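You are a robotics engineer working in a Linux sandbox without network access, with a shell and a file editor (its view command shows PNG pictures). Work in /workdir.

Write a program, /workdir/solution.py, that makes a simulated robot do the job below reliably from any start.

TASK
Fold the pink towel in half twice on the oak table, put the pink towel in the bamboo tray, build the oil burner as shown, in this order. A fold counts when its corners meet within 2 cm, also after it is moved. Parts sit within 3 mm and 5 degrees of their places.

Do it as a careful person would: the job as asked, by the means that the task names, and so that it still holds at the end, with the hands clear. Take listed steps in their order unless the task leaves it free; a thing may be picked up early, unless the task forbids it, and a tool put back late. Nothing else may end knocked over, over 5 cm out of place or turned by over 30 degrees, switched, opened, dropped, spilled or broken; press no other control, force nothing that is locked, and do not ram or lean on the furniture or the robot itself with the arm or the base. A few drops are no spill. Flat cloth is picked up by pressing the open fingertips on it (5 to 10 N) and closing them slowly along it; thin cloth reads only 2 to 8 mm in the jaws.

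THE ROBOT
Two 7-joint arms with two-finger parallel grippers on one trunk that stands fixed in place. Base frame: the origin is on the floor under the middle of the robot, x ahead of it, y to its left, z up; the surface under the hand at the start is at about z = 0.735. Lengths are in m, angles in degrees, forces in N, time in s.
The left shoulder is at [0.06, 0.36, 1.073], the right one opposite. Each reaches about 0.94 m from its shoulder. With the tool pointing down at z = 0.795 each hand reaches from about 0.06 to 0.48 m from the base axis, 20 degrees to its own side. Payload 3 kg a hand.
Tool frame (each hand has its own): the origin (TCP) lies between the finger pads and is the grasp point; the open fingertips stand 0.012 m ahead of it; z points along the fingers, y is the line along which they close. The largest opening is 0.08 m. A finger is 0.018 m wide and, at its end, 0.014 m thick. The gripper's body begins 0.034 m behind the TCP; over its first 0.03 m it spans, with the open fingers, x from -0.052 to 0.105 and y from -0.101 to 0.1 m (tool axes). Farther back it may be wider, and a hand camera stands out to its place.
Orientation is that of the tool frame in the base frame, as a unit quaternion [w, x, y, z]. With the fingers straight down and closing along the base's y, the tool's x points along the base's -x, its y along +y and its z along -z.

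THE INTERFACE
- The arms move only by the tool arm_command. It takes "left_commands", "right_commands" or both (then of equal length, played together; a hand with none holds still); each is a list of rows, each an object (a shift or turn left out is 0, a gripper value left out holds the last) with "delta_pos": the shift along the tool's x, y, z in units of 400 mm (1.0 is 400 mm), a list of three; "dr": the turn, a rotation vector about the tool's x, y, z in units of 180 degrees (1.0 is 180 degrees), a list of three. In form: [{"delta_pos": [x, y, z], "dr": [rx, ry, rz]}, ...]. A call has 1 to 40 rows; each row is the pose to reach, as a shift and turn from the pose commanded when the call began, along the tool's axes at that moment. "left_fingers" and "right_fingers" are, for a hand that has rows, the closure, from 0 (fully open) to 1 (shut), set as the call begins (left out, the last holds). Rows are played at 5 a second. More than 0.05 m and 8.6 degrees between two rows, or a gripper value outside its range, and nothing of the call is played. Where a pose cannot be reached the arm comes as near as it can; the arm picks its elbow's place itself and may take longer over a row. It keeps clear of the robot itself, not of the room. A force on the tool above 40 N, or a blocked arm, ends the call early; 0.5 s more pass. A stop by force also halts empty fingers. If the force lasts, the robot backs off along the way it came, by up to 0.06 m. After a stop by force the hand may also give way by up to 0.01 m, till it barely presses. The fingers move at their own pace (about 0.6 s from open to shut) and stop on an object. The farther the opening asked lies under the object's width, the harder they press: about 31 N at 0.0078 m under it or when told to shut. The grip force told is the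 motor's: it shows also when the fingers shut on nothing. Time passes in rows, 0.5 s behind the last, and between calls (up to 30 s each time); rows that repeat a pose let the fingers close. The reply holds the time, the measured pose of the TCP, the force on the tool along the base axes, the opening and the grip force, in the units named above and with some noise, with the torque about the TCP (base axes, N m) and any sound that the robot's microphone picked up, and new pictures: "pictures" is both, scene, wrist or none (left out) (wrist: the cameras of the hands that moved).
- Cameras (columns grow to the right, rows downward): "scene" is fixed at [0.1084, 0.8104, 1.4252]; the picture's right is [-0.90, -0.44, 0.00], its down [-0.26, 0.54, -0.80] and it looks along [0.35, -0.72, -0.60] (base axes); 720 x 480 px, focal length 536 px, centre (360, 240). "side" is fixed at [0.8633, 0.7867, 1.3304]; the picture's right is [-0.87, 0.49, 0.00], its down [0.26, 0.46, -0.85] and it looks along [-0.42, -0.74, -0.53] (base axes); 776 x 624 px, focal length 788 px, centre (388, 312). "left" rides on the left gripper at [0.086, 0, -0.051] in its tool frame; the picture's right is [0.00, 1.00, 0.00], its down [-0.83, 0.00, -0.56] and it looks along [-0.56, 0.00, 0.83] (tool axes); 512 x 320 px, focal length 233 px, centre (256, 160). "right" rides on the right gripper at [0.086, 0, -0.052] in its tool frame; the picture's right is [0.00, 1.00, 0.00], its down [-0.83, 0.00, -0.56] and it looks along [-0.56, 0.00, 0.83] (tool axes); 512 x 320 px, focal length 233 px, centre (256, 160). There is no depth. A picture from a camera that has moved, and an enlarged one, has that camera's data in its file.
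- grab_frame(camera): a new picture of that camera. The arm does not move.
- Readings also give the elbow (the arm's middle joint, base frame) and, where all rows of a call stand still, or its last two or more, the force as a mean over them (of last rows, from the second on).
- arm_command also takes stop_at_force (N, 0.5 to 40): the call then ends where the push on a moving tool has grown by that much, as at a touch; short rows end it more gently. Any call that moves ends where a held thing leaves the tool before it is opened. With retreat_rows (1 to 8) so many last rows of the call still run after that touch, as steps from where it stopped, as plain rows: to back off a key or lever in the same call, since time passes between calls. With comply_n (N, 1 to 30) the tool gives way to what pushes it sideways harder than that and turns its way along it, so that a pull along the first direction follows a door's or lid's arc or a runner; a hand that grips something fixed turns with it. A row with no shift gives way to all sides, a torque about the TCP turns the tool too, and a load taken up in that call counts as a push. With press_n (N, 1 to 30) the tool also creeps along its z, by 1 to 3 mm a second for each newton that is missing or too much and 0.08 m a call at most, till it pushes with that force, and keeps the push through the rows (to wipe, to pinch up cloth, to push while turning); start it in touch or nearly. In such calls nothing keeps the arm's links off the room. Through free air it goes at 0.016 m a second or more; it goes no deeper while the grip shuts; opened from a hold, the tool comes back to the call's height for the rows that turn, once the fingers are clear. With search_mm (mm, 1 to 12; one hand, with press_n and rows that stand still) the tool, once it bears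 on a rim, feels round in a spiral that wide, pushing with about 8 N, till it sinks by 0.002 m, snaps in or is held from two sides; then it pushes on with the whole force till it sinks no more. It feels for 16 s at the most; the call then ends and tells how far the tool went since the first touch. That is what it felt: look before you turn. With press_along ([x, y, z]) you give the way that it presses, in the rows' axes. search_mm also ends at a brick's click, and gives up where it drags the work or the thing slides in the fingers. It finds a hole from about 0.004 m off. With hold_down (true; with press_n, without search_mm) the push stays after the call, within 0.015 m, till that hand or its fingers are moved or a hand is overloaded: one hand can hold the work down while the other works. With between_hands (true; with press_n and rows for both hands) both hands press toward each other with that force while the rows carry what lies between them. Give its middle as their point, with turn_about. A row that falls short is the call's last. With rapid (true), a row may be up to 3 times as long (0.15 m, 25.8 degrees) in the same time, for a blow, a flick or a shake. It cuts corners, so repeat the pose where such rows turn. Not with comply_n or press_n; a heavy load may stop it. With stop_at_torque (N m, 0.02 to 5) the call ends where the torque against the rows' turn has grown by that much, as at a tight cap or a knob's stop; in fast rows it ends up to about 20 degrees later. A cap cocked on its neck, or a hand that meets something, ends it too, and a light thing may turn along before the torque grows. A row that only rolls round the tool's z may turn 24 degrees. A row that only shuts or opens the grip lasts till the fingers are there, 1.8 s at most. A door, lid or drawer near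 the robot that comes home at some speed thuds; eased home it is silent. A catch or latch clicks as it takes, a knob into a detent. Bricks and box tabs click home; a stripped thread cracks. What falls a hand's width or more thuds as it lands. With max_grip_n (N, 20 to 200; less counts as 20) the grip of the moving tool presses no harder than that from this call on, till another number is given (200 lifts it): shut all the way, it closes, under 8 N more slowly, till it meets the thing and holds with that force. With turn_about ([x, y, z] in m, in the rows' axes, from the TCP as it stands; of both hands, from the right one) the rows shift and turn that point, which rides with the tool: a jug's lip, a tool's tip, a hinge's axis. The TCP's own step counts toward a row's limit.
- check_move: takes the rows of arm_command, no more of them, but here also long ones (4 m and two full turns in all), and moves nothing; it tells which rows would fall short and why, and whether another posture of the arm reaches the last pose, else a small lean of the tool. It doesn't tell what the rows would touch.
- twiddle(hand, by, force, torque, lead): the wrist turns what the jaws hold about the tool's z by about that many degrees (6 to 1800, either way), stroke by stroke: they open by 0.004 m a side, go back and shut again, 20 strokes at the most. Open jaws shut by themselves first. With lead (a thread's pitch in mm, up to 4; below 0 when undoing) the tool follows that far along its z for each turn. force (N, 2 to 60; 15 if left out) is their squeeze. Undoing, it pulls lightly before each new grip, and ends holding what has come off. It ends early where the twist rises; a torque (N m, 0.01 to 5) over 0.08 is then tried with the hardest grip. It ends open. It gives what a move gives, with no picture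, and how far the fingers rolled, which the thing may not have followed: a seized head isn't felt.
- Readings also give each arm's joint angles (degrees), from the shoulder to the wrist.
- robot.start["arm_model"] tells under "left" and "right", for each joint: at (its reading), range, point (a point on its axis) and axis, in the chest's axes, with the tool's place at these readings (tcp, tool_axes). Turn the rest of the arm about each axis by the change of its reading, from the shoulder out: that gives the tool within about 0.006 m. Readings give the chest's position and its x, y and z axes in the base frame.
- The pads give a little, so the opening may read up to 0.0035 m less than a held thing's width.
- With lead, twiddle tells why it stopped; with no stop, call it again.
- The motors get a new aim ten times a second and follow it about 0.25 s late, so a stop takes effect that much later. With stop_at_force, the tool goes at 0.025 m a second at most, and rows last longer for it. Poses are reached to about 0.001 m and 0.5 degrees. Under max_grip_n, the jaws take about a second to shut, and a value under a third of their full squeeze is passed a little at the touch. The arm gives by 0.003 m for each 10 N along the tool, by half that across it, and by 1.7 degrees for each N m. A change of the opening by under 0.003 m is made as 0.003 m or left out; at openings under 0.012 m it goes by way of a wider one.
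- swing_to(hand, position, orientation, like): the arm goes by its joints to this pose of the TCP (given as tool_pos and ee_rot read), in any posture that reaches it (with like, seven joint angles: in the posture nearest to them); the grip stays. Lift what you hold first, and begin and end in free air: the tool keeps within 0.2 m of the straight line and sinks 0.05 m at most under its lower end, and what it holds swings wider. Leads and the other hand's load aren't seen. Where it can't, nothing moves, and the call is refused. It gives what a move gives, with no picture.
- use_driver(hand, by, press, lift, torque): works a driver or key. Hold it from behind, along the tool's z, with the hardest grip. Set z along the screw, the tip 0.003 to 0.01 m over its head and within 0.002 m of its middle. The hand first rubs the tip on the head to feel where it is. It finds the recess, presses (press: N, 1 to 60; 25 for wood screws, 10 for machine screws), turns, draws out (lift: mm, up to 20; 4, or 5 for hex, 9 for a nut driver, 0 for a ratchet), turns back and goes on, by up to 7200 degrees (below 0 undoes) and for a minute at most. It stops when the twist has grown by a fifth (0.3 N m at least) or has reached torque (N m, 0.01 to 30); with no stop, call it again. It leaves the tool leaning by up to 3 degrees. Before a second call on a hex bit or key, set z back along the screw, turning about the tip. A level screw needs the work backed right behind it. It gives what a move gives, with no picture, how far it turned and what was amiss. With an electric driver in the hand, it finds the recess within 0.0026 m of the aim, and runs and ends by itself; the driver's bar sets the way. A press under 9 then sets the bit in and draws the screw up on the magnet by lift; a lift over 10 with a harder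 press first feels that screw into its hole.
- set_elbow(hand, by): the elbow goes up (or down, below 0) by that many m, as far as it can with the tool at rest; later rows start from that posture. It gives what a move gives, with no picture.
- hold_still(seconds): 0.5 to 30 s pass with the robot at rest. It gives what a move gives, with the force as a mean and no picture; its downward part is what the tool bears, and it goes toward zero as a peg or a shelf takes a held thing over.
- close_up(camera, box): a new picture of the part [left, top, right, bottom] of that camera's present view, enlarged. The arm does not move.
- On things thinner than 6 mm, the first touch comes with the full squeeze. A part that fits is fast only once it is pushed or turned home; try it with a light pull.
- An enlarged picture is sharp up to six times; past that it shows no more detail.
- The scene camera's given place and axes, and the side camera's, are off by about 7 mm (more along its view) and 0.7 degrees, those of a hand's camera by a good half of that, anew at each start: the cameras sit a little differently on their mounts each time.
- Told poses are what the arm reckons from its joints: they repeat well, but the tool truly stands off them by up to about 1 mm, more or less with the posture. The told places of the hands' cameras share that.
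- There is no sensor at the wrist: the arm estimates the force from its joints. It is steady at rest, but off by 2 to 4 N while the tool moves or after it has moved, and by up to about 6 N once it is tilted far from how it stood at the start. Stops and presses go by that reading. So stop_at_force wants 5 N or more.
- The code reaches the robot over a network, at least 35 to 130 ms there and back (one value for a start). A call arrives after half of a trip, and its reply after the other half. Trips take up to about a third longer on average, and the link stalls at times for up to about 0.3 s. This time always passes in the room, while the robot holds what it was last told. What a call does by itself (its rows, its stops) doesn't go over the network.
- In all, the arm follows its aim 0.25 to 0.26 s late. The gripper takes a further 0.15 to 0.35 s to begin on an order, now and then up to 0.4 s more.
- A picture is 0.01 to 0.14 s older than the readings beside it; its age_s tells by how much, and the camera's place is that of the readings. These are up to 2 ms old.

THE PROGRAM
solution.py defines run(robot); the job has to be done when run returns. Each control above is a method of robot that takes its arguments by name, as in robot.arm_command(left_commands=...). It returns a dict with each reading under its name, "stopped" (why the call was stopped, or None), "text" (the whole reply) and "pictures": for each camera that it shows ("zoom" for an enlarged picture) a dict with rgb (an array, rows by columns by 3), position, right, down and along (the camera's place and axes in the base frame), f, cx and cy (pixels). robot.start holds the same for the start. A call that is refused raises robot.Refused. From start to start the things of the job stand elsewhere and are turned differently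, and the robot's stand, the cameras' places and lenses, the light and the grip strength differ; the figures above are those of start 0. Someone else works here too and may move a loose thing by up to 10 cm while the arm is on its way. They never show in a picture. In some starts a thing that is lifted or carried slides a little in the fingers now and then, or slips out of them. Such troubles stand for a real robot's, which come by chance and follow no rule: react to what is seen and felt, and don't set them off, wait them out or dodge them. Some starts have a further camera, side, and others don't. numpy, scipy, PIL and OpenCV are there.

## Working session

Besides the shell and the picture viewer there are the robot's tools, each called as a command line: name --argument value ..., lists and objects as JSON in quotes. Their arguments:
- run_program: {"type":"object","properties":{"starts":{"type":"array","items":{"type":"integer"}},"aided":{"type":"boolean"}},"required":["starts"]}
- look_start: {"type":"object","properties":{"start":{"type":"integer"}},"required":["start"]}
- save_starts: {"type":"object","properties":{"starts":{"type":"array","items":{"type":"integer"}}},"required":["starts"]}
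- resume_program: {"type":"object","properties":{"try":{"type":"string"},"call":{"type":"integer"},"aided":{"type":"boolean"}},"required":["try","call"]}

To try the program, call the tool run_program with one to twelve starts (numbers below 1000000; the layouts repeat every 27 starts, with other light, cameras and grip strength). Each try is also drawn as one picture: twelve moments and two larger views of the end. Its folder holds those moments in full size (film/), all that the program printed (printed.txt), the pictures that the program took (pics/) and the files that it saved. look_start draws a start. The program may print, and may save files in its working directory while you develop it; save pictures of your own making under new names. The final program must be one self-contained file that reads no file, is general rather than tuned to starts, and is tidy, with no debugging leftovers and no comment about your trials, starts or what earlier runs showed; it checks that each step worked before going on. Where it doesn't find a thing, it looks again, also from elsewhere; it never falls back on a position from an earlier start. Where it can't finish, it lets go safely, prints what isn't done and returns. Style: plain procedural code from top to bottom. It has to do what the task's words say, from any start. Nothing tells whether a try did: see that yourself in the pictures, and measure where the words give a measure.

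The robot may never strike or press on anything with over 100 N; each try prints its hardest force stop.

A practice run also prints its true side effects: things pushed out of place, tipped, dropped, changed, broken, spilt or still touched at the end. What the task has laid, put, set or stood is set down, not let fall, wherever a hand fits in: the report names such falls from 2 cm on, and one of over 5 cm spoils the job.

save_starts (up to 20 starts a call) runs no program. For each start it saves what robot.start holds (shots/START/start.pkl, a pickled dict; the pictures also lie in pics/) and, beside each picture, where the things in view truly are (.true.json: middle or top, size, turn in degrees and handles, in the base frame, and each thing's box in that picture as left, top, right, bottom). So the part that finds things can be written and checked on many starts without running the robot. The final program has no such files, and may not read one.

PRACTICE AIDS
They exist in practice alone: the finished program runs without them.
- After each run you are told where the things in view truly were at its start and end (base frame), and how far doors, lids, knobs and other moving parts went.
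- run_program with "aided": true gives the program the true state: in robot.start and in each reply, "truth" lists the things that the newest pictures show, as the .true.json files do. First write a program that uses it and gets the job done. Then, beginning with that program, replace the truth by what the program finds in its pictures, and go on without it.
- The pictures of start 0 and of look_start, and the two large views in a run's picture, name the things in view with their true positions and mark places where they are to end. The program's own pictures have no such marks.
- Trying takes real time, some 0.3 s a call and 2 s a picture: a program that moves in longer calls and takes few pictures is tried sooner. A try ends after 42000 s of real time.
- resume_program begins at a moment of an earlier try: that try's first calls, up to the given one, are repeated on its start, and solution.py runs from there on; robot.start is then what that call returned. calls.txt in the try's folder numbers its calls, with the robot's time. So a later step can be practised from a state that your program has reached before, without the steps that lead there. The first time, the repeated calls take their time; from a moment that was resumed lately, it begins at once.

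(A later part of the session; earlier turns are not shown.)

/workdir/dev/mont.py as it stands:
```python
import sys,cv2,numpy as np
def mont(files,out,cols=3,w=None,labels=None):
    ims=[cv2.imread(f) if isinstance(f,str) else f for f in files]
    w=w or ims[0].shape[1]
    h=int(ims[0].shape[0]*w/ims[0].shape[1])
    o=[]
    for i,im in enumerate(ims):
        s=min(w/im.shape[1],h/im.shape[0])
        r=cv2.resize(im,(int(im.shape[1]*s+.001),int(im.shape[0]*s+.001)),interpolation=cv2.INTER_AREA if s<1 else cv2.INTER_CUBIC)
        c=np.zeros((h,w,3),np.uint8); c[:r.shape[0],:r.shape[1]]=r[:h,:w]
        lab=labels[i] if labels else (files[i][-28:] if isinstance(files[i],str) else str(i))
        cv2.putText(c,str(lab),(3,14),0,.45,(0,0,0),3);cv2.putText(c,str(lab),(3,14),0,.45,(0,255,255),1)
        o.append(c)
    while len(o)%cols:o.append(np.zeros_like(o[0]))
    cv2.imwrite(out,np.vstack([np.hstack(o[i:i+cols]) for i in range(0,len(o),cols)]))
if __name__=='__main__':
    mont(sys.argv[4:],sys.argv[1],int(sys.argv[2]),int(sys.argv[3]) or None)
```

```bash
cd /workdir && cat src/c_see.py src/d_fit.py src/e_survey.py
```

```text
# ---------------------------------------------------------------- cameras

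def project(view, points):
    d = np.asarray(points, float) - view['position']
    depth = np.maximum(d @ view['along'], 1e-3)
    return np.stack([view['cx'] + view['f'] * (d @ view['right']) / depth,
                     view['cy'] + view['f'] * (d @ view['down']) / depth], -1)


def rays(view, pixels):
    pixels = np.asarray(pixels, float)
    return (view['along'] + (pixels[..., :1] - view['cx']) / view['f'] * view['right']
            + (pixels[..., 1:] - view['cy']) / view['f'] * view['down'])


def locate(view, pixels, z):
    """Where the rays through these pixels meet the level z."""
    ray = rays(view, pixels)
    return view['position'] + ray * (z - view['position'][2]) / np.minimum(ray[..., 2:], -1e-3)


def sample(image, pixels):
    """The image's values at pixels (any shape by 2); NaN outside it."""
    flat = np.asarray(pixels, np.float32).reshape(-1, 2) - 0.5
    count = len(flat)
    grid = np.pad(flat, ((0, -count % 512), (0, 0))).reshape(-1, 512, 2)
    values = cv2.remap(image, grid, None, cv2.INTER_LINEAR, borderValue=(np.nan,) * 4)
    return values.reshape(-1, *image.shape[2:])[:count].reshape(*np.shape(pixels)[:-1], *image.shape[2:])


def fill_hull(mask, view, points):
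    cv2.fillConvexPoly(mask, cv2.convexHull(project(view, points).round().astype(np.int32)), 1)


def finger_mask(view):
    """The pixels that the fingers hide."""
    p, R = view['tool']
    mask = np.zeros(view['rgb'].shape[:2], np.uint8)
    for side in (-1, 1):
        corners = [(x * wide, side * (view['gap'] / 2 + y), z) for z, wide, thick in ((0.013, 0.0105, 0.0155), (-0.04, 0.014, 0.03))
                   for x in (-1, 1) for y in (-0.0015, thick)]
        fill_hull(mask, view, p + np.array(corners) @ R.T)
    return mask > 0


def on_table(points, margin=0.0):
    depth, across = points[..., 0] - world['front'], points[..., 1] - world['middle']
    return (depth > margin) & (depth < 0.68 - margin) & (np.abs(across) < 0.6 - margin)


def pixel_grid(view):
    rows, columns = view['rgb'].shape[:2]
    return np.stack(np.meshgrid(np.arange(columns) + 0.5, np.arange(rows) + 0.5), -1)


# ---------------------------------------------------------------- seeing the towel

def pinkness(view):
    r, g, b = cv2.split(cv2.GaussianBlur(view['rgb'].astype(np.float32), (0, 0), 0.8))
    return (r - g - 1.3 * np.abs(g - b)) / (r + 30)


def towel_mask(view):
    pink = pinkness(view)
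    pink[~on_table(locate(view, pixel_grid(view), TABLE), -0.05)] = -1
    core = ndimage.binary_opening(pink > 0.13, iterations=2)
    loose = ndimage.binary_opening(pink > 0.03)
    labels, count = ndimage.label(loose)
    if not core.any():
        return core
    loose = ndimage.binary_fill_holes(labels == 1 + np.argmax(ndimage.sum(core, labels, range(1, count + 1))))
    level = ndimage.maximum_filter(ndimage.median_filter(pink, 3), 7) / 2 - 0.04
    return loose & (ndimage.binary_erosion(loose, iterations=3) | (pink > level))


def towel_outline(view, z=TABLE + 0.003):
    """The towel's outline, counter-clockwise in steps of 2 mm, or None; also whether all of it is in view."""
    mask = towel_mask(view)
    if mask.sum() < 300:
        return None, False
    hidden = finger_mask(view)
    hidden[[0, -1]] = hidden[:, [0, -1]] = True
    whole = not (ndimage.binary_dilation(mask, iterations=2) & hidden).any()
    fine = cv2.resize(cv2.GaussianBlur(mask.astype(np.float32), (0, 0), 0.7), None, fx=3, fy=3) > 0.45
    contour = max(cv2.findContours(fine.astype(np.uint8), cv2.RETR_EXTERNAL, cv2.CHAIN_APPROX_NONE)[0], key=len)
    points = locate(view, (contour[:, 0] + 0.5) / 3, z)
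    points = ndimage.uniform_filter1d(points, 7, axis=0, mode='wrap')
    if signed_area(points) < 0:
        points = points[::-1]
    run = np.r_[0, np.cumsum(np.linalg.norm(np.diff(points, axis=0), axis=1))]
    steps = np.arange(0, run[-1], 0.002)
    return np.stack([np.interp(steps, run, points[:, k]) for k in range(3)], 1), whole


def signed_area(points):
    x, y = points[:, 0], points[:, 1]
    return float(x @ np.roll(y, -1) - y @ np.roll(x, -1)) / 2


def outline_corners(edge):
    """Convex corners of an outline as (index, how much like a corner of flat cloth it is)."""
    def turn(reach):
        a, b = edge - np.roll(edge, reach, 0), np.roll(edge, -reach, 0) - edge
        return np.degrees(np.arctan2(a[:, 0] * b[:, 1] - a[:, 1] * b[:, 0], (a * b).sum(1)))

    near, far = turn(5), turn(16)
    peaks = np.nonzero((near + far == ndimage.maximum_filter1d(near + far, 31, mode='wrap')) & (far > 40))[0]
    return [(i, min(near[i], far[i], 80) / 80 - max(0, abs(near[i] - far[i]) - 12) / 80 - max(0, far[i] - 110) / 60) for i in peaks]


def corner_at(edge, index):
    """The tip of a corner, where its two sides meet, and the directions of the next side and the one before."""
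    sides = [edge[(index + way * np.arange(3, 18)) % len(edge)] for way in (1, -1)]
    ahead, behind = (unit(side[8:].mean(0) - side[:7].mean(0)) for side in sides)
    middles = [side.mean(0) for side in sides]
    run = np.linalg.lstsq(np.stack([ahead, -behind], 1), middles[1] - middles[0], rcond=None)[0][0]
    tip = middles[0] + run * ahead
    return (tip if apart(tip, edge[index]) < 0.008 else edge[index]), ahead, behind


def corner_near(edge, guess, reach):
    """The outline's corner that is nearest to a guess, or None."""
    corners = [] if edge is None else [index for index, _ in outline_corners(edge) if apart(edge[index], guess) < reach]
    return corner_at(edge, min(corners, key=lambda index: apart(edge[index], guess))) if corners else None


def box_of(edge):
    """The smallest rectangle round an outline (corners from the near right on), its sides and how full it is."""
    corners = cv2.boxPoints(cv2.minAreaRect(edge[:, :2].astype(np.float32) * 1000)) / 1000
    corners = np.array(sorted((at(p, TABLE) for p in corners), key=lambda p: bearing(p - at(corners.mean(0), TABLE))))
    sides = sorted(apart(corners[1], corners[k]) for k in (0, 2))
    return corners, sides[::-1], signed_area(edge) / np.prod(sides)


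def hem_pairs(edge):
    """Pairs of corners that may end one hem, the likeliest first, as (score, first index, second index)."""
    corners, pairs = outline_corners(edge), []
    for i, first in corners:
        for j, second in corners:
            run = np.roll(edge, -i, 0)[:(j - i) % len(edge) + 1]
            length = apart(edge[i], edge[j])
            if 0.15 < length < 0.42:
                bulge = np.abs(np.cross(run - edge[i], unit(edge[j] - edge[i]))[:, 2]).max()
                detour = len(run) * 0.002 / length - 1
                across = abs(edge[i, 1] - edge[j, 1])
                pairs.append((first + second + 2 * length + 4 * across - 12 * bulge - 2 * detour, i, j))
    return sorted(pairs, reverse=True)


# ---------------------------------------------------------------- fitting shapes to edges

def channel(view, weights):
    """A mix of the colours, smoothed a little."""
    return cv2.GaussianBlur(view['rgb'].astype(np.float32) @ np.array(weights, np.float32), (0, 0), 0.6)


def circle(centre, radius, count=40):
    """Points of a level circle and its direction at each; a radius under 0 makes it a hole."""
    out = ring((0, 0, 0), 1, count)
    return centre + abs(radius) * out, np.sign(radius) * np.cross(UP, out)


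def line(a, b, count=12):
    return np.linspace(a, b, count), np.tile(unit(np.subtract(b, a)), (count, 1))


def joined(*curves):
    return tuple(np.concatenate(part) for part in zip(*curves))


def rounded(centre, yaw, length, width, radius):
    """The outline of a level rectangle with round corners."""
    corners, curves = rectangle(centre, yaw, length - 2 * radius, width - 2 * radius), []
    for k in range(4):
        out = np.array([heading(yaw + 90 * k + angle) for angle in np.linspace(0, 90, 2 + int(radius / 0.004))])
        a, b = corners[k], corners[(k + 1) % 4]
        curves += [(a + radius * out, np.cross(UP, out)),
                   line(a + radius * out[-1], b + radius * out[-1], int(apart(a, b) / 0.007))]
    return joined(*curves)


def cylinder(foot, radius, low, high, eye):
    """What is seen of an upright cylinder: the near arc of its foot, its two sides and its top."""
    toward = bearing(eye - foot)
    half = np.degrees(np.arccos(min(radius / max(apart(eye, foot), 1e-6), 0.99)))
    near = np.array([heading(toward + angle) for angle in np.linspace(-half, half, 14)])
    arc, count = foot + UP * low + radius * near, 2 + int((high - low) / 0.004)
    return [(arc, np.cross(UP, near)), *(line(p, p + UP * (high - low), count) for p in arc[[0, -1]]),
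            circle(foot + UP * high, radius)]


def tones(view):
    """The picture on a log scale, with NaN where the fingers or parts in the way hide it."""
    image = np.log(cv2.GaussianBlur(view['rgb'].astype(np.float32), (0, 0), 0.6) + 25)
    if 'gap' in view:
        hidden = finger_mask(view).astype(np.uint8)
        for kind, foot in view.get('in the way', []):
            ends = [ring(foot + UP * z, PARTS[kind]['radius'] + 0.003) for z in (0.006, PARTS[kind]['height'])]
            fill_hull(hidden, view, np.concatenate(ends))
        image[hidden > 0] = np.nan
    return image


def edge_score(view, image, edges, span, shifts=ORIGIN):
    """How well the picture's edges follow the curves (0 to 1), for each shift of them."""
    points, along = edges
    tangent = project(view, points + 1e-4 * along) - project(view, points)
    tangent *= span / np.linalg.norm(tangent, axis=1, keepdims=True)
    pixels = project(view, points + shifts)
    across, beside = (np.linalg.norm(sample(image, pixels - d) - sample(image, pixels + d), axis=-1)
                      for d in (tangent[:, ::-1] * (1, -1), tangent))
    fit = (across - beside) / np.sqrt(across ** 2 + beside ** 2 + 0.15 ** 2)
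    return np.nansum(fit, -1) / np.sqrt(len(points) * np.maximum(np.isfinite(fit).sum(-1), 1))


def shift_grid(reach, rise=0.0):
    steps, levels = np.arange(-reach, reach + 1e-5, 0.001), np.arange(-rise, rise + 1e-5, 0.001)
    return np.stack(np.meshgrid(steps, steps, levels), -1).reshape(-1, 1, 3)


def climb(score, start, steps):
    """The parameters near start with the best score, and that score."""
    best = optimize.minimize(lambda x: -score(start + x * steps), np.zeros(len(steps)), method='Nelder-Mead', options=dict(
        initial_simplex=np.vstack([np.zeros(len(steps)), np.eye(len(steps))]), xatol=0.03, fatol=1e-3))
    return start + best.x * steps, -best.fun


def fit_shape(view, shape, place, reach, yaws=(0,)):
    """Fit shape(place, yaw) to a picture, within reach of a place. Returns the place, the yaw and the score."""
    image, shifts = tones(view), shift_grid(reach)
    scores = np.array([edge_score(view, image, shape(place, yaw), 1.5, shifts) for yaw in yaws])
    turn, shift = np.unravel_index(np.argmax(scores), scores.shape)
    best, score = climb(lambda x: edge_score(view, image, shape(at(x, place[2]), x[2]), 0.8),
                        at(place + shifts[shift, 0], yaws[turn]), np.array([0.0007, 0.0007, 0.7]))
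    return at(best, place[2]), best[2], score


def part_edges(kind, foot, eye):
    if kind == 'tealight':
        return circle(foot + UP * 0.016, 0.019)
    if kind == 'dish':
        return joined(*cylinder(foot, 0.0288, 0.0075, 0.021, eye))
    if kind == 'chimney':
        return joined(*cylinder(foot, 0.029, 0, 0.068, eye), circle(foot + UP * 0.068, 0.0248))
    return joined(*cylinder(foot, 0.0122, 0.0005, 0.033, eye)[:3], *cylinder(foot, 0.0094, 0.045, 0.0603, eye)[1:])


def fit_part(view, kind, foot, reach):
    foot, _, score = fit_shape(view, lambda place, yaw: part_edges(kind, place, view['position']), foot, reach)
    return foot, score


def base_edges(centre, yaw):
    return joined(rounded(centre, yaw, 0.17, 0.0796, 0.0375), circle(centre, -0.0297),
                  *(circle(centre + side * 0.06 * heading(yaw), -0.0132, 24) for side in (-1, 1)))


def pad_edges(opening):
    """The outlines of the two dark finger pads in the tool frame."""
    edges = np.array([[(9, 1, 9.4), (9, 6, 9.4)], [(9, 9.2, 7.4), (9, 8.6, -4.1)], [(7, 8.6, -5.1), (-7, 8.6, -5.1)],
                      [(-9, 6, -5.1), (-9, 1, -5.1)], [(0, -3.7, 0.5), (2, -3.7, 3)]]) / 1000 + (0, opening / 2, 0)
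    return joined(*(line(b, a, 8) for a, b in edges), *(line(a, b, 8) for a, b in edges * (1, -1, 1)))


def mounted(picture, tool, mount):
    """The picture of a hand's camera, placed by the tool's pose and the camera's mount (x, y, z, roll)."""
    p, R = tool
    along = unit([-0.5623, 0, 0.8269])
    right = Rotation.from_rotvec(along * mount[3]).apply([0, 1, 0])
    return dict(picture, tool=tool, position=p + R @ mount[:3], along=R @ along, right=R @ right, down=R @ np.cross(along, right))


def fit_mount(picture, opening):
    """Where the camera sits on its hand, from the place of the finger pads in its picture, and the fit's score."""
    image, edges, tool = tones(picture), pad_edges(opening), (ORIGIN, np.eye(3))
    shifts = shift_grid(0.014, 0.014)
    scores = edge_score(mounted(picture, tool, np.r_[CAMERA, 0]), image, edges, 1.5, shifts)
    return climb(lambda mount: edge_score(mounted(picture, tool, mount), image, edges, 0.8),
                 np.r_[CAMERA - shifts[np.argmax(scores), 0], 0], np.array([0.0005, 0.0005, 0.0005, 0.005]))


# ---------------------------------------------------------------- searching the table

def table_map(z):
    x, y = np.meshgrid(np.arange(0.1, 1.2, CELL), np.arange(-0.8, 0.8, CELL), indexing='ij')
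    return np.stack([x, y, np.full_like(x, z)], -1)


def hidden_mask(view):
    """The pixels that show the fingers or the leaflet."""
    mask = finger_mask(view).astype(np.uint8)
    if 'leaflet' in world:
        sheet = leaflet_points(0.01)
        sheet = sheet[(sheet - view['position']) @ view['along'] > 0.02]
        if len(sheet):
            fill_hull(mask, view, sheet)
    return mask > 0


def from_above(views, weights, z):
    """A colour mix of each view as a map of the level z; NaN where the view shows nothing of it."""
    grid = table_map(z)
    return np.array([sample(np.where(hidden_mask(view), np.nan, channel(view, weights)), project(view, grid)) for view in views])


def seen_mean(maps):
    return np.nansum(maps, 0) / np.maximum(np.isfinite(maps).sum(0), 1)


def match(maps, shape, yaws=(0,)):
    """For each place on the map, how well the maps fall across the outline shape(yaw), and the best yaw."""
    slopes = np.array([np.gradient(cv2.GaussianBlur(level, (5, 5), 0.9)) for level in maps])
    slopes = seen_mean(slopes / np.sqrt((slopes ** 2).sum(1, keepdims=True) + 3 ** 2)).astype(np.float32)
    scores = []
    for yaw in yaws:
        points, along = shape(yaw)
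        cells = np.round(points[:, :2] / CELL).astype(int)
        half = np.abs(cells).max(0)
        kernel = np.zeros((*(2 * half + 1), 2), np.float32)
        np.add.at(kernel, tuple((cells + half).T), np.cross(UP, along)[:, :2] / len(points))
        scores.append(sum(cv2.filter2D(slopes[k], -1, kernel[..., k], borderType=cv2.BORDER_CONSTANT) for k in (0, 1)))
    return np.max(scores, 0), np.array(yaws, float)[np.argmax(scores, 0)]


def find_shape(views, weights, z, shape, yaws=(0,)):
    """The place, yaw and score of the best match of a level outline."""
    score, yaw = match(from_above(views, weights, z), shape, yaws)
    grid = table_map(z)
    if 'front' in world:
        score[~on_table(grid)] = -1
    best = np.unravel_index(np.argmax(score), score.shape)
    return grid[best], yaw[best], score[best]


def table_edges(yaw):
    """The table's front edge and the near halves of its sides, round the middle of the front edge."""
    a, b, c, d = np.array([(0.4, 0.61, 0), (-0.01, 0.61, 0), (-0.01, -0.61, 0), (0.4, -0.61, 0)])
    return joined(line(a, b, 40), line(b, c, 80), line(c, d, 40))


def leaflet_edge(yaw):
    return line(0.21 * heading(yaw + 90), -0.21 * heading(yaw + 90), 60)


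def tray_edges(yaw):
    return rounded(ORIGIN, yaw, 0.27, 0.22, 0.012)


def bamboo_edges(yaw):
    inner, along = rounded(ORIGIN, yaw, 0.268, 0.214, 0.01)
    return joined(rounded(ORIGIN, yaw, 0.284, 0.23, 0.015), (inner, -along))
# ---------------------------------------------------------------- looking

def placed(hand, picture, tool):
    return dict(mounted(picture, tool, state[hand + ' mount']), gap=gap(hand))


def snap(hand, name=''):
    view = placed(hand, call('grab_frame', camera=hand)['pictures'][hand], pose(hand))
    keep(name, hand, view)  # DEV
    return view


def make_way(hand):
    if not gripping([hand]):
        park(hand)


def look_at(hand, target, distance, name='', yaws=(0, -30, 30, -60, 60, -90, 90), opening=None):
    """Take a picture from above, with the target clear of the fingers."""
    make_way(OTHER[hand])
    points, stands = obstacles(), []
    for yaw in yaws:
        for pitch in (21, 30, 10, 40, 0, -10, -20):
            R = down(yaw, pitch)
            p = target - R @ (distance * unit([-0.365, 0, 0.931]) + CAMERA)
            stands.append((strain(hand, p, R) + max(0, 0.02 - clearance(p, R, 0.08, points)), len(stands), p, R))
    travel({hand: min(stands)[2:]}, 0.9, opening and {hand: opening}, rest=1)
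    return snap(hand, name)


def survey():
    """Calibrate the hands' cameras and find the table, the leaflet and the bamboo tray."""
    shots = [(hand, state['now']['pictures'][hand], pose(hand)) for hand in HANDS]
    for enough, stands in ((0.7, ((0.62, 0.3, 30), (0.52, 0.25, 5), (0.42, 0.33, 30))),
                           (0.4, ((0.48, 0.42, 35), (0.55, 0.18, 20), (0.68, 0.22, 0)))):
        for x, y, pitch in stands:
            travel({hand: (np.array([x, y * SIDE[hand], 1.12]), down(0, pitch)) for hand in HANDS}, 1.05, rest=2)
            shots += [(hand, call('grab_frame', camera=hand)['pictures'][hand], pose(hand)) for hand in HANDS]
        for hand in HANDS:
            state[hand + ' mount'] = np.median([fit_mount(picture, gap(hand))[0] for by, picture, _ in shots if by == hand], 0)
        views = [placed(*shot) for shot in shots]
        for (hand, _, _), view in zip(shots, views): keep('survey', hand, view)  # DEV
        world.clear()
        edge, _, table = find_shape(views, (1, 0, 0), TABLE, table_edges)
        world.update(front=edge[0], middle=edge[1])
        foot, yaw, leaflet = find_shape(views, (-0.7, 0, 1), TABLE, leaflet_edge, np.arange(-24, 25, 1.5))
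        world['leaflet'] = foot, yaw
        centre, yaw, bamboo = find_shape(views, (0.3, 0.4, 0.3), TABLE + 0.02, bamboo_edges, np.arange(-9, 10, 3))
        world['bamboo'] = centre, yaw
        note_survey(table, leaflet, bamboo)  # DEV
        if table > 0.4 and leaflet > enough and bamboo > 0.3:
            return
    raise Trouble('the table, the leaflet or the bamboo tray was not found')


def level_at(p):
    """The height of what a loose part stands on."""
    return TABLE + 0.004 * (inside(p, *world['tray'], 0.27, 0.22) > 0)


def amber_map(views):
    """How much of a bottle's amber glass is seen above each place on the table."""
    maps = []
    for view in views:
        r, g, b = cv2.split(cv2.GaussianBlur(view['rgb'].astype(np.float32), (0, 0), 0.6))
        amber = np.clip(np.minimum(6 * (r - 1.45 * g), 12 * (g - 1.1 * b)) / (r + 20), 0, 1)
        amber *= on_table(locate(view, pixel_grid(view), TABLE), -0.008) & ~ndimage.binary_dilation(towel_mask(view), iterations=4)
        amber[hidden_mask(view)] = np.nan
        maps += [ndimage.maximum_filter(ndimage.gaussian_filter(sample(amber, project(view, table_map(z))), 1.5, truncate=2), 5)
                 for z in (0.745, 0.758, 0.772)]
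    return seen_mean(np.array(maps))


def likeliest_part(views, kind, taken):
    """The likeliest place of a kind of part, away from those taken, and its score."""
    shape, grid = PARTS[kind], table_map(TABLE)
    if kind == 'bottle':
        hints = amber_map(views)
    else:
        rim = circle(ORIGIN, shape['radius'])
        hints = match(from_above(views, shape['colour'], TABLE + 0.002 + shape['height']), lambda yaw: rim)[0]
    hints[~on_table(grid) | (inside(grid, *world['bamboo'], 0.284, 0.23) > -0.015)] = 0
    fits = [(grid[0, 0], 0)]
    for _ in range(5):
        cell = np.unravel_index(np.argmax(hints), hints.shape)
        guess = at(grid[cell], level_at(grid[cell]))
        fits += [(foot, score * np.sqrt(max(hints[cell], 0))) for foot, score in (fit_part(view, kind, guess, 0.012) for view in views)
                 if all(apart(foot, part['foot']) > PARTS[part['kind']]['radius'] + 0.01 for part in taken)]
        hints[np.linalg.norm(grid - grid[cell], axis=2) < 0.03] = 0
    return max(fits, key=lambda fit: fit[1])


def move_base(centre, yaw):
    """Note a new place of the base; the parts that are built in go with it."""
    before, was = world.get('base', (centre, yaw))
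    turn = (yaw - was + 90) % 180 - 90
    for part in world['parts']:
        if part['built']:
            part['foot'] = centre + Rotation.from_euler('z', turn, degrees=True).apply(part['foot'] - before)
    world['base'] = centre, was + turn


def find_parts():
    """Find the parts tray, the base and all the parts that are not yet built in."""
    built = [part for part in world.get('parts', []) if part['built']]
    missing = sorted(ORDER[len(built):], key=lambda kind: -PARTS[kind]['radius'])
    park('right')
    views = []
    for stands in (((0.2, 0.42), (0.32, 0.42), (0.32, 0.15), (0.2, 0.15)), ((0.1, 0.0), (0.38, 0.0), (0.38, 0.3), (0.1, 0.3))):
        world['parts'] = list(built)
        for depth, across in stands:
            p = np.array([np.clip(world['front'] + depth, 0.42, 0.66), world['middle'] + across, 1.04])
            travel({'left': (p, down(0, 30))}, 1.04, {'left': 0.08}, rest=2)
            views.append(snap('left', 'parts'))
        *world['tray'], tray = find_shape(views, (-1, 0, 0.5), TABLE + 0.009, tray_edges, np.arange(-90, 90, 2))
        centre, yaw, base = find_shape(views, TEAL, TABLE + 0.018, lambda yaw: base_edges(ORIGIN, yaw), np.arange(-90, 90, 3))
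        move_base(centre, yaw)
        scores = [tray, base]
        for kind in missing:
            foot, score = likeliest_part(views, kind, world['parts'])
            world['parts'].append(dict(kind=kind, foot=foot, built=False))
            scores.append(score)
        note_parts(scores)  # DEV
        if min(scores) > 0.3:
            return
    raise Trouble('not all parts of the oil burner were found')
```

```bash
cd /workdir && cat src/f_parts.py src/h_main.py dev/full.sh dev/nob.py dev/hooks.py dev/g2.py dev/ts.sh dev/res.py; ls dev
```

```text
# ---------------------------------------------------------------- handling the burner's parts

def grip_point(kind, foot, R):
    """Where the hand holds an upright part; a tilted hand holds it higher, to keep its fingertips clear."""
    shape = PARTS[kind]
    return foot + UP * (shape['height'] - shape['depth'] + 0.012 * (abs(R[2, 2]) - 1) + 0.009 * abs(R[2, 0]))


def jaws(kind, play_room):
    return min(0.08, 2 * (PARTS[kind]['held'] + play_room))


def best_yaw(hand, kind, foot, pitch, opening, points):
    """The orientation with the most room round a part, as (merit, orientation); the merit is below 0 if there is none."""
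    options = [(-1, None)]
    for yaw in SIDE[hand] * np.arange(-220, 101, 10):
        R = down(yaw, pitch)
        p = grip_point(kind, foot, R)
        if max(strain(hand, p + UP * z, R) for z in (0, 0.06, 0.12)) < 0.005:
            room = min(clearance(p + UP * z, R, opening, points) for z in (0, 0.03, 0.06))
            options.append((-1 if room < 0.003 else 0.01 + min(room, 0.015) - abs(yaw + 40 * SIDE[hand]) * 2e-5 - abs(pitch) * 1e-4, R))
    return max(options, key=lambda option: option[0])


def plan_carry(part, goal):
    """A hand and its orientations for picking a part up and for setting it down at the goal, or None."""
    kind, points = part['kind'], obstacles(part)
    for hand in HANDS:
        plans = []
        for pitch in (0, 10, -10, 20, -20, 30, -30, 40):
            pick = best_yaw(hand, kind, part['foot'], pitch, jaws(kind, 0.012), points)
            put = best_yaw(hand, kind, goal, pitch, jaws(kind, 0.006), points)
            if min(pick[0], put[0]) > 0:
                plans.append((pick[0] + put[0], pick[1], put[1]))
        if plans:
            return hand, *max(plans, key=lambda plan: plan[0])[1:]
    return None


def holds(hand, kind):
    return abs(gap(hand) - 2 * PARTS[kind]['held'] + 0.0015) < 0.004


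def pick_up(part, hand, R):
    """Look closely at a part and grip it. False if it is not where it was."""
    kind = part['kind']
    park(OTHER[hand])
    travel({hand: (grip_point(kind, part['foot'], R) + UP * 0.06, R)}, 0.9, {hand: jaws(kind, 0.012)}, rest=1)
    foot, score = fit_part(snap(hand, 'pre ' + kind), kind, part['foot'], 0.014)
    note_fit('pre', kind, foot, score)  # DEV
    if score < 0.42:
        return False
    part['foot'], p = foot, grip_point(kind, foot, R)
    if move({hand: (p + UP * 0.035, R)}) and move({hand: (p, R)}, step=0.005, stop_at_force=8):
        foot, score = fit_part(snap(hand, 'at ' + kind), kind, foot, 0.002)
        note_fit('at', kind, foot, score)  # DEV
        if score > 0.35 and apart(foot, p) < 0.004:
            stay([hand], 1, {hand: 0}, max_grip_n=20)
            if holds(hand, kind):
                return True
            stay([hand], 1, {hand: jaws(kind, 0.012)})
    rise([hand], 0.06)
    return False


def set_down(part, hand, R, foot, seated):
    """Lower the held part till it bears, feel for its seat if it stands high, and let go."""
    p = grip_point(part['kind'], foot, R)
    if move({hand: (p + UP * 0.015, R)}, step=0.01, rest=1):
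        move({hand: (p - UP * 0.004, R)}, step=0.0015, stop_at_force=5)
    note_depth(hand, p)  # DEV
    if seated and pose(hand)[0][2] > p[2] + 0.003 and holds(hand, part['kind']):
        stay([hand], 3, press_n=6, search_mm=5, press_along=(R.T @ -UP).tolist())
        note_depth(hand, p)  # DEV
    part['foot'] = at(pose(hand)[0], foot[2])
    stay([hand], 1, {hand: jaws(part['kind'], 0.006)})
    rise([hand], 0.05)


def carry(part, goal, seated=False):
    """Take a part to the place goal(). False if there is no way to; after a mishap the parts are found anew."""
    plan = plan_carry(part, goal())
    if plan is None:
        return False
    hand, pick, put = plan
    kind = part['kind']
    note_plan(part, plan)  # DEV
    if pick_up(part, hand, pick):
        over = grip_point(kind, goal(), put) + UP * 0.03
        if travel({hand: (over, put)}, pose(hand)[0][2] + 0.025, rest=1, load=part) and holds(hand, kind):
            if not seated or find_seat(part, hand, put, goal):
                set_down(part, hand, put, goal(), seated)
                return True
        let_go(hand)
    find_parts()
    return True


def let_go(hand):
    """Open a hand, after lowering what it holds till it bears."""
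    if 0.012 < gap(hand) < 0.07 and state['now'][hand + '_grip_force'] > 8:
        p, R = pose(hand)
        move({hand: (at(p, TABLE + 0.015), R)}, step=0.003, stop_at_force=6)
    stay([hand], 1, {hand: min(0.08, gap(hand) + 0.02)})
    rise([hand], 0.05)


def free_spots(part, beyond):
    """Places left of y = beyond where a part can wait, the nearest first."""
    radius, points = PARTS[part['kind']]['radius'], obstacles(part)
    points = points[points[:, 2] < 0.83]
    others = [other['foot'] for other in world['parts'] if other is not part]
    spots = [np.array([world['front'] + depth, world['middle'] + across, 0.0])
             for depth in np.arange(0.08, 0.5, 0.02) for across in np.arange(0.0, 0.55, 0.02)]
    spots = [at(p, level_at(p)) for p in spots
             if p[1] > beyond and strain('left', at(p, 0.83), down(-40)) == 0
             and np.linalg.norm((points - p)[:, :2], axis=1).min() > radius + 0.014
             and inside(p, *world['base'], 0.17, 0.08) < -radius - 0.04 and all(apart(p, foot) > 0.085 for foot in others)]
    return sorted(spots, key=lambda p: apart(p, part['foot']))


def set_aside(part, beyond):
    if not any(carry(part, lambda: spot) for spot in free_spots(part, beyond)[:40:3]):
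        raise Trouble('the ' + part['kind'] + ' cannot be moved')


def make_room():
    """Move the parts that stand where the towel and the hands that fold it have to go."""
    def limit(part):
        shape = PARTS[part['kind']]
        return fold_place()[1] + LONG / 2 + shape['radius'] + (0.115 if shape['height'] > 0.03 else 0.04)

    for _ in range(12):
        in_the_way = [part for part in world['parts'] if part['foot'][1] < limit(part)
                      and part['foot'][0] - PARTS[part['kind']]['radius'] < fold_place()[0] + 0.33]
        if not in_the_way:
            return
        part = max(in_the_way, key=lambda part: part['foot'][1])
        set_aside(part, limit(part) + 0.01)
    raise Trouble('no room could be made for the towel')


# ---------------------------------------------------------------- building the burner

def seat_for(kind):
    """Where the foot of the next part of this kind belongs."""
    centre, yaw = world['base']
    if kind != 'bottle':
        return centre + UP * (0.0545 if kind == 'dish' else -0.006)
    taken = sum(part['built'] and part['kind'] == 'bottle' for part in world['parts'])
    return centre + (-0.06 if taken else 0.06) * heading(yaw) - UP * 0.006


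def fit_base(view, part=None):
    """Refine the base's place from a picture, leaving out what the parts hide. True if it is seen there."""
    view = dict(view, **{'in the way': [(other['kind'], other['foot']) for other in world['parts'] if other['built'] or other is part]})
    centre, yaw, score = fit_shape(view, base_edges, world['base'][0], 0.012, world['base'][1] + np.arange(-6, 7, 3))
    note_base(centre, yaw, score)  # DEV
    if score > 0.5:
        move_base(centre, yaw)
    return score > 0.25


def inspect_base(hand, part=None):
    """Look at the base from its long side, searching for it if it has moved. Returns the picture."""
    for _ in range(3):
        centre, yaw = world['base']
        yaws = sorted((yaw + 90 + turn for turn in (-360, -180, 0, 180)), key=lambda yaw: abs(yaw + 40 * SIDE[hand]))[:2]
        view = look_at(hand, centre, 0.2, 'base', [yaw + turn for turn in (0, 30, -30) for yaw in yaws])
        if fit_base(view, part):
            return view
        views = [view, look_at(hand, centre, 0.36, 'base')]
        move_base(*find_shape(views, TEAL, centre[2], lambda yaw: base_edges(ORIGIN, yaw), np.arange(-90, 90, 3))[:2])
    raise Trouble('the base of the oil burner was not found')


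def find_seat(part, hand, R, goal):
    """With a part held over its seat, check the base's place once more and follow it. False if the part is lost."""
    kind = part['kind']
    part['foot'] = pose(hand)[0] - grip_point(kind, ORIGIN, R)
    if fit_base(snap(hand, 'over ' + kind), part):
        return True
    inspect_base(hand)
    return travel({hand: (grip_point(kind, goal(), R) + UP * 0.03, R)}, 0.85, rest=1, load=part) and holds(hand, kind)


def sits(view, part, seat):
    foot, score = fit_part(view, part['kind'], seat, 0.012)
    note_fit('seated', part['kind'], foot, score, seat)  # DEV
    return score > 0.35 and apart(foot, seat) < 0.0025


def build_in(kind):
    """Put one part of this kind in its place on the base and see that it sits."""
    for _ in range(6):
        part = min((part for part in world['parts'] if part['kind'] == kind and not part['built']),
                   key=lambda part: apart(part['foot'], seat_for(kind)))
        if not carry(part, lambda: seat_for(kind), seated=True):
            set_aside(part, -1)
        view = inspect_base('left', part)
        if any(part is other for other in world['parts']) and sits(view, part, seat_for(kind)):
            part.update(foot=seat_for(kind), built=True)
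            return
    raise Trouble('the ' + kind + ' does not sit in its place')


def build_burner():
    find_parts()
    inspect_base('left')
    for kind in ORDER:
        build_in(kind)


def run(robot):
    state.update(robot=robot, now=robot.start)
    try:
        survey()
        choose_place()
        find_parts()
        heap = see_towel(fold_place(0.15), 0.38, 'heap')
        world['heap'] = np.concatenate([heap[::3] + UP * z for z in (0.005, 0.025)])
        make_room()
        del world['heap']
        fold_towel()
        build_burner()
    except Trouble as trouble:
        print('Not done:', trouble)
    park(*HANDS)
#!/bin/bash
cd /workdir; dev/mk.sh src/[b-h]_*.py dev/layouts.py dev/hooks.py "$@"
def build_burner(): pass
PICS=[]
def keep(name,hand,view):
    r=state.get('last',{}); v=dict(view,hand=hand); v['png']=cv2.imencode('.png',v.pop('rgb'))[1].tobytes()
    PICS.append((name,v,r.get('truth'),{k:x for k,x in state['now'].items() if k not in('pictures','truth','text','arm_model')},dict(state.get('lay',{}),call=state.get('calls'),world={k:x for k,x in copy.deepcopy(world).items() if k!='heap'})))
    if name in('spread','strip','packet','tray','half','top'):
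        t=truth('pink towel')
        if t:
            c=np.array(t[0]['own_corners']); state['c']=c
            if name=='strip':
                l=np.argsort(c[:,1]); r=sorted(l[:2],key=lambda k:c[k,2]); l=sorted(l[2:],key=lambda k:-c[k,2]); state['roles']=o=r+l; q=np.array([rel(p) for p in c])
                print(f"@{state['calls']} STRIP L {mm(q[o[2]]-q[o[3]])} R {mm(q[o[1]]-q[o[0]])}")
            elif name in('packet','tray'):
                o=state.get('roles',np.argsort(c[:,2])); off=(t[0]['centre']-world['bamboo'][0])[:2]; tr=abs(off[1])<.1
                q=np.array([(p[1],-p[0]) if tr else rel(p) for p in c])[o]
                print(f"@{state['calls']} {'TRAY' if tr else 'PACKET'} spread {mm([max(apart(p,q) for p in c for q in c)])} :",' '.join(mm(p-q[0]) for p in q[1:]),'| at',mm(off))
            elif name=='spread': print(f"@{state['calls']} t={state['now']['t']} spread: open {t[0]['lies_open']}",' '.join(mm(rel(p)) for p in c))
def dump(): pickle.dump(PICS,open('pics.pkl','wb'))
def truth(name=None): return [x for x in state.get('last',{}).get('truth') or [] if name in (None,x['name'])]
_call=call
def call(name,**a):
    state['calls']=state.get('calls',0)+1; r=_call(name,**a)
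    if r.get('pictures'): state['last']=r
    return r
def lay(name): return [t for t in LAYOUTS[state['lay']['n']] if t['name']==name]
def guess_layout(T):
    return min(LAYOUTS,key=lambda s:sum(min([apart(t.get('centre',t.get('top')),u.get('centre',u.get('top'))) for u in LAYOUTS[s] if u['name']==t['name']] or [0]) for t in T))
def note_survey(*sc):
    o=f'survey {np.round(sc,2)}'
    if 'lay' in state:
        b=lay('bamboo tray')[0]; b=np.array(b.get('top') or b['centre']); o+=f" layout {state['lay']['n']} table {mm([world['front']-b[0]+.2,world['middle']-b[1]-.345])} bamboo {mm((world['bamboo'][0]-b)[:2])}"
        for t in lay('oil burner leaflet'): o+=f" leaflet {mm((world['leaflet'][0]-t['centre']+.0965*heading(t['yaw']+90))[:2])}"
    print(o)
def note_parts(sc): print(f"@{state['calls']} parts",np.round(sc,2))
def near_true(kind,p):
    c=[t for t in truth() if KIND.get(t['name'])==kind]
    return min(c,key=lambda t:apart(t['centre'],p)) if c else None
def note_fit(tag,kind,foot,score,seat=None):
    t=near_true(kind,foot); e=apart(foot,t['centre']) if t else 0
    if seat is not None:
        B=truth('burner base'); o=''
        if t and B: o=f" true: tilt {t['tilt']} foot {t['foot_top_z'][0]} r {mm([apart(t['centre'],B[0]['centre'])])}"
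        print(f"  {kind} seat off {mm1([apart(foot,seat)])} q {score:.2f}"+o)
    elif score<.5 or e>.0025: print(f"  {tag} {kind} q {score:.2f} err {mm1([e])}",t and t['tilt'])
def note_plan(part,plan): print(f"@{state['calls']} {part['kind']} {plan[0][0]} yaws {yaw_of(plan[0],plan[1]):.0f},{yaw_of(plan[0],plan[2]):.0f} pitch {np.degrees(np.arcsin(plan[1][2,0])):.0f}",end=' ')
def note_depth(hand,p): print('dz',mm1([pose(hand)[0][2]-p[2]]),end=' ')
def note_base(c,yaw,score):
    B=truth('burner base'); print(f"[base {score:.2f} {mm1([apart(c,B[0]['centre'])]) if B else ''}]",end='')
def note_grip(tag,h): print(f"  @{state['calls']} taut {mm([apart(pose('left')[0],pose('right')[0])])} gaps {mm1([gap(h) for h in HANDS])}" if tag=='taut' else f"@{state['calls']} {tag} gap {mm1([gap(h)])} z {mm(pose(h)[0][2:])}")
def note_shift(h,s,m): print(f"  {h[0]} shift {mm(s[:2])} ({mm1([np.median(m)])})",end=' ')
def note_hem(score,a,b,plans,qa,qb): print(f"  hem {score:.2f} {mm(rel(a))} {mm(rel(b))} len {mm([apart(a,b)])} q {qa:.2f} {qb:.2f} {''.join('-' if not p else 'P' if p[1] else 'B' for p in plans.values())}")
def note_one(h,tip,inward):
    t=truth('pink towel'); print(f"  @{state['calls']} one {h[0]} {mm(rel(tip))} dir {bearing(inward):.0f}",t and 'true '+mm([min(apart(tip,c) for c in t[0]['own_corners'])]))
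def note_half(cs):
    c=state.get('c'); print('  half',[None if k is None else mm(rel(k[0]))+('' if c is None else ' err '+mm((k[0]-min(c,key=lambda p:np.linalg.norm(p-k[0])))[:2])) for k in cs])
def note_box(sides,fill): print(f'  box {mm(sides)} fill {fill:.2f}')
def note_spot(d,r): print(f'  spot D {mm([d])} room {mm([r])}',end='')
def note_top(s,c): print('  top',s and mm((s[0]-c)[:2]),'rim gap',mm([c[1]-world['bamboo'][0][1]-.115]))
def note_joints(t,h,over=0):
    j=state['now'][h+'_joint angles']
    if abs(j[4])>=over: print(f"  {t} {h[0]} {np.round(j).astype(int).tolist()}",end='\n' if 'to' in t else ' ')
def rel(p): o,y=world['place']; return [(np.array(p)-o)@heading(y),(np.array(p)-o)@heading(y+90)]
_run=run
def run(robot):
    if robot.start.get('truth'): state['lay']={'n':guess_layout(robot.start['truth'])}
    try: _run(robot)
    except Exception: print(traceback.format_exc())
    finally: print('END t',state['now']['t'],'calls',state.get('calls')); dump()
exec(open('/workdir/dev/off.py').read())
exec(open('/workdir/src/g_towel.py').read())
def upper_tip(view):
    edge = towel_outline(view)[0]
    tips = sorted((index for index, _ in outline_corners(edge)), key=lambda index: apart(edge[index], fold_place(-0.2)))[:2]
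    left, right = sorted(tips, key=lambda index: -edge[index, 1])
    run = np.roll(edge, -left, 0)[:(right - left) % len(edge)+1]
    notch = run[np.argmax(np.cross(run - edge[left], edge[left] - edge[right])[:, 2])]
    image=tones(view); out=[]
    for index in (left,right):
        way=bearing(notch-edge[index])
        c=[(edge_score(view,image,line(notch+0.015*heading(a),notch+0.06*heading(a),24),1.5,shift_grid(0.003)).max(),a) for a in way+np.arange(-12,13,2)]
        out.append(max(c))
    return notch,out,edge[left],edge[right]
ims=[];lab=[]
for pat in('051_*','054_*'):
  for r in sorted(glob.glob('/workdir/runs/'+pat)):
    log=open(r+'/log.txt').read().split('\n'); import re
    for v in load(r):
        if v['name']!='tip': continue
        prep(v); world.update(v['lay']['world']); n=v['lay']['call']
        prev=[m for m in (re.search(r'@(\d+) (taut|one \w) (\d+)',l) for l in log) if m and int(m[1])<n]
        if not prev or prev[-1][2]!='taut' or int(prev[-1][3])<440: continue
        try: notch,out,l,rr=upper_tip(v)
        except Exception as e: continue
        im=bgr(v)
        for (s,a),c in zip(out,((255,0,0),(0,160,0))): label(im,v,notch+.075*heading(a),f'{s:.2f}',c)
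        u,w=project(v,notch).astype(int); im=cv2.copyMakeBorder(im,100,100,100,100,0)[w+100-70:w+100+70,u:u+200]
        ims.append(im); lab.append(f"{r[-10:].replace('_start','/')} @{n}")
print(len(ims)); mont(ims[:24],'/workdir/tmp/a.png',6,260,labels=lab)
#!/bin/bash
# ts.sh nruns maxlines : terse towel log
cd /workdir; for d in $(ls -d runs/* | tail -${1:-1}); do echo "== $d"; grep -v "^survey\|parts \[" $d/log.txt | sed -E 's/; the commanded pose.*//; s/stopped in row//; s/out of reach, approached as far as the arm can/UNREACHED/; s/ \(1 is at the shoulder\)//; s/@[0-9]* [a-z]* [lr] yaws [-0-9,]* pitch [-0-9]* dz [-0-9.]* //g; s/[lr] shift [-0-9,]* \([0-9.]*\)//g; s/unwind ([lr]) \[[^]]*\] *to [lr] \[[^]]*\]/U\1/; s/[lr] \[[-0-9]+, [-0-9]+, -?[0-9]{1,2}, [^]]*\]//g; s/ z 75[0-3]//; s/@[0-9]+ (bite|edge) gap/\1/; s/ gaps [0-9.,]*//; s/ t=[0-9.]*//; s/ +/ /g' | awk '{k=$0; sub(/@[0-9]+/,"",k); if(k!=p) print; p=k}' | head -${2:-60} | awk '{if($0~/spread:|STRIP|PACKET|TRAY|END|Not|Trace/) printf "\n%s",$0; else printf " ;%s",$0} END{print ""}' | sed 's/; */;/g' | grep .; done
# res.py RUN NAME index extra.py : build solution.py that resumes with the world of that picture
import sys,subprocess; sys.path.insert(0,'/workdir/dev')
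from pk import load
import numpy as np,pickle,glob,os
W={}
for r in sorted(glob.glob('/workdir/runs/'+sys.argv[1])):
    A=load(r); V=[v for v in A if v['name']==sys.argv[2]]
    if not V: continue
    v=V[int(sys.argv[3])]; M={}
    for u in A:
        p,R=u['tool']; al=np.array([-0.5623,0,0.8269]); ri=R.T@u['right']
        M[u['hand']+' mount']=np.r_[R.T@(u['position']-p),np.arcsin(np.cross([0,1,0],ri)@al)]
    W[round(v['now']['t'],1)]=dict(v['lay'],M=M,joints=None); print(os.path.basename(r),'call',v['lay']['call'],'t',v['now']['t'])
open('/workdir/tmp/res_w.py','w').write('WORLDS=pickle.loads(%r)\n'%pickle.dumps(W)+'''
def _run(robot):
    state.update(robot=robot,now=robot.start,calls=0)
    L=WORLDS[min(WORLDS,key=lambda t:abs(t-robot.start['t']))]; world.update(L['world']); state['lay']={'n':L['n']}; state.update(L['M'])
    robot.start=dict(robot.start,**{'left_joint angles':[7,7,6,108,-1,65,13],'right_joint angles':[7,7,5,110,-1,63,12]})
    job()
''')
subprocess.run(['/workdir/dev/full.sh','tmp/res_w.py',*sys.argv[4:]])
aid.py
b1.py
c0.py
c1.py
calls.py
col.py
crop.py
devlib.py
e1.py
e10.py
e11.py
e12.py
e13.py
e14.py
e2.py
e3.py
e4.py
e5.py
e6.py
e7.py
e8.py
e9.py
free.py
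full.sh
g1.py
g2.py
h2.py
heaps.py
hooks.py
k1.py
kit.py
lay.py
layouts.py
lg.sh
lib0.py
mk.sh
mont.py
nob.py
off.py
pk.py
res.py
room.py
shear.py
show.py
sum.sh
t1.py
t10.py
t2.py
t3.py
t4.py
t5.py
t6.py
t7.py
t8.py
t9.py
tab.py
tl.py
ts.sh
x.sh
x1.py
x2.py
x3.py
x4.py
x5.py
y1.py
z1.py
z2.py
z3.py
z4.py
z5.py
```

```bash
cd /workdir && cat dev/z4.py dev/z5.py dev/devlib.py dev/mk.sh dev/pk.py; ls runs | tail -30 | tr '\n' ' '; df -h /workdir | tail -1
```

```text
def job():
    hand, (centre, _) = 'right', world['bamboo']; corners('before')
    edge = see_towel(fold_place(0.05, -0.07), 0.27, 'packet', TABLE + 0.012)
    travel({'left':(at(centre+(0.16,0.36,0),0.9),down(-110,-22))},1.0,{'left':.08})
    tip, ahead, behind = corner_near(edge, box_of(edge)[0][0], 0.05)
    inward = unit(ahead + behind)
    p, R = at(tip + 0.031 * inward, 0.748), across(np.cross(inward, UP), bearing(inward))
    bite('right', p, R, 0.08, marks_near(edge, tip)); p=pose(hand)[0]; print('bite at',mm(p-centre))
    move({hand: (at(p, LIFT), R)}, step=0.01)
    P=p+0.135*inward; b=bearing(inward)
    move(*({hand: (at(P-0.135*heading(b+a), LIFT), down(b+a))} for a in TURNS), step=0.012); snap('left','top'); print('pivot at',mm(pose(hand)[0]-centre))
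    for x, y, z, yaw in WAY: move({hand: (at(centre + (x, y, 0), z), down(yaw))}, step=0.012); snap('left','top')
    p,R=pose(hand); move({hand:(at(p,0.76),R)},step=0.008)
    stay([hand], 1, {hand: 0.08}); rise([hand], 0.08); corners('after',1)
    measures(see_towel(world['bamboo'][0], 0.3, 'tray', TABLE + 0.017), LONG / 2, SHORT / 2)
def job():
    half=apart(pose('left')[0],pose('right')[0])/2
    def test(name):
        lay_half(half,0)
        call('grab_frame',camera='left'); c=np.array(truth('pink towel')[0]['own_corners']); c=c[np.argsort(c[:,2])[:2]]; c=c[np.argsort(-c[:,1])]
        s=[corner_near(towel_outline(snap(h,'x'))[0],p,0.05) for h,p in zip(HANDS,c)]
        print(name,' '.join(mm([rel(p)[0]])+('?' if k is None else 'T' if apart(k[0],p)>.009 else '') for p,k in zip(c,s)),gripping(HANDS))
        move(both_hands(0.1,half,1.0),both_hands(0.1,half,1.07),step=0.035)
    call('close_up',camera='scene',box=[200,100,560,340])
    def shake(rows,**o):
        P=[both_hands(d,half,z) for d,z in rows]; play({h:[p[h] for p in P] for h in HANDS},**o)
    shake([(0.14,1.07),(0.1,1.07),(0.06,1.07),(0.1,1.07)]*2+[(0.1,1.07)]*5); test('slow x')
    shake([(0.145,1.07),(0.1,1.07)]*3+[(0.1,1.07)]*5); test('fast x')
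    shake([(0.1,1.115),(0.1,1.07)]*3+[(0.1,1.07)]*5); test('fast z')
    shake([(0.16,1.07),(0.16,1.07),(0.04,1.07),(0.04,1.07)]*2+[(0.1,1.07)]*8,rapid=True); test('rapid x')
    shake([(0.1,1.2),(0.1,1.2),(0.1,1.06),(0.1,1.06)]*2+[(0.1,1.07)]*8,rapid=True); test('rapid z')
import builtins, pickle, time, copy, traceback, warnings
_LOG=open('log.txt','w')
def print(*a,**k): builtins.print(*a,**k,file=_LOG,flush=True)
def mm(v): return ','.join(f'{x*1000:.0f}' for x in v)
def mm1(v): return ','.join(f'{x*1000:.1f}' for x in v)
def extra(r): return ' '.join(l for l in r['text'].split('\n') if not l.startswith(('left_','right_','chest','t:','left joints','right joints','head pan','stops so far')))
def log_reply(r,options={}):
    import re
    e=re.sub(r'stops so far: \d+, the hardest at \d+ N','',extra(r)).strip().replace('; the commanded pose is now the measured one','').replace(' (the readings are from after the stop)','')
    if e and not ('stop_at_force' in options and 'limit' not in e and 'left the tool' not in e and 'reach' not in e): print(f"  [@{state.get('calls')} {e[:250]}]")
KIND={'unlit tealight':'tealight','burner chimney':'chimney','oil dish':'dish','geranium oil bottle':'bottle'}
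#!/bin/bash
cd /workdir; cat src/a_head.py dev/devlib.py "$@" > solution.py; python3 -c "import ast;ast.parse(open('/workdir/solution.py').read())"
import pickle,glob,cv2,numpy as np,sys
sys.path.insert(0,'/workdir/dev')
from mont import mont
def load(run):
    out=[]
    for n,v,t,now,lay in pickle.load(open(run+'/pics.pkl','rb')):
        v=dict(v); v['rgb']=cv2.imdecode(np.frombuffer(v.pop('png'),np.uint8),1); v.update(name=n,truth=t,now=now,lay=lay,run=run); out.append(v)
    return out
if __name__=='__main__':
    # pk.py glob cols width names(comma) [from to]
    V=[v for r in sorted(glob.glob('/workdir/runs/'+sys.argv[1])) for v in load(r) if any(v['name'].startswith(k) for k in sys.argv[4].split(','))]
    if len(sys.argv)>5: V=V[int(sys.argv[5]):int(sys.argv[6])]
    mont([v['rgb'][:,:,::-1].copy() for v in V],'/workdir/tmp/a.png',int(sys.argv[2]),int(sys.argv[3]),labels=[v['run'].split('start')[1]+' '+v['name'] for v in V]); print(len(V))
031_start2 032_start2 033_start2 034_start2 035_start2 036_start2 037_start2 038_start5 039_start8 040_start5 041_start8 042_start2 043_start5 044_start8 045_start2 046_start2 047_start2 048_start8 049_start5 050_start14 051_start0 051_start1 051_start14 051_start9 052_start9 053_start9 054_start0 054_start1 054_start14 054_start9 /dev/vda        252G  3.3G   78G   5% /
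```

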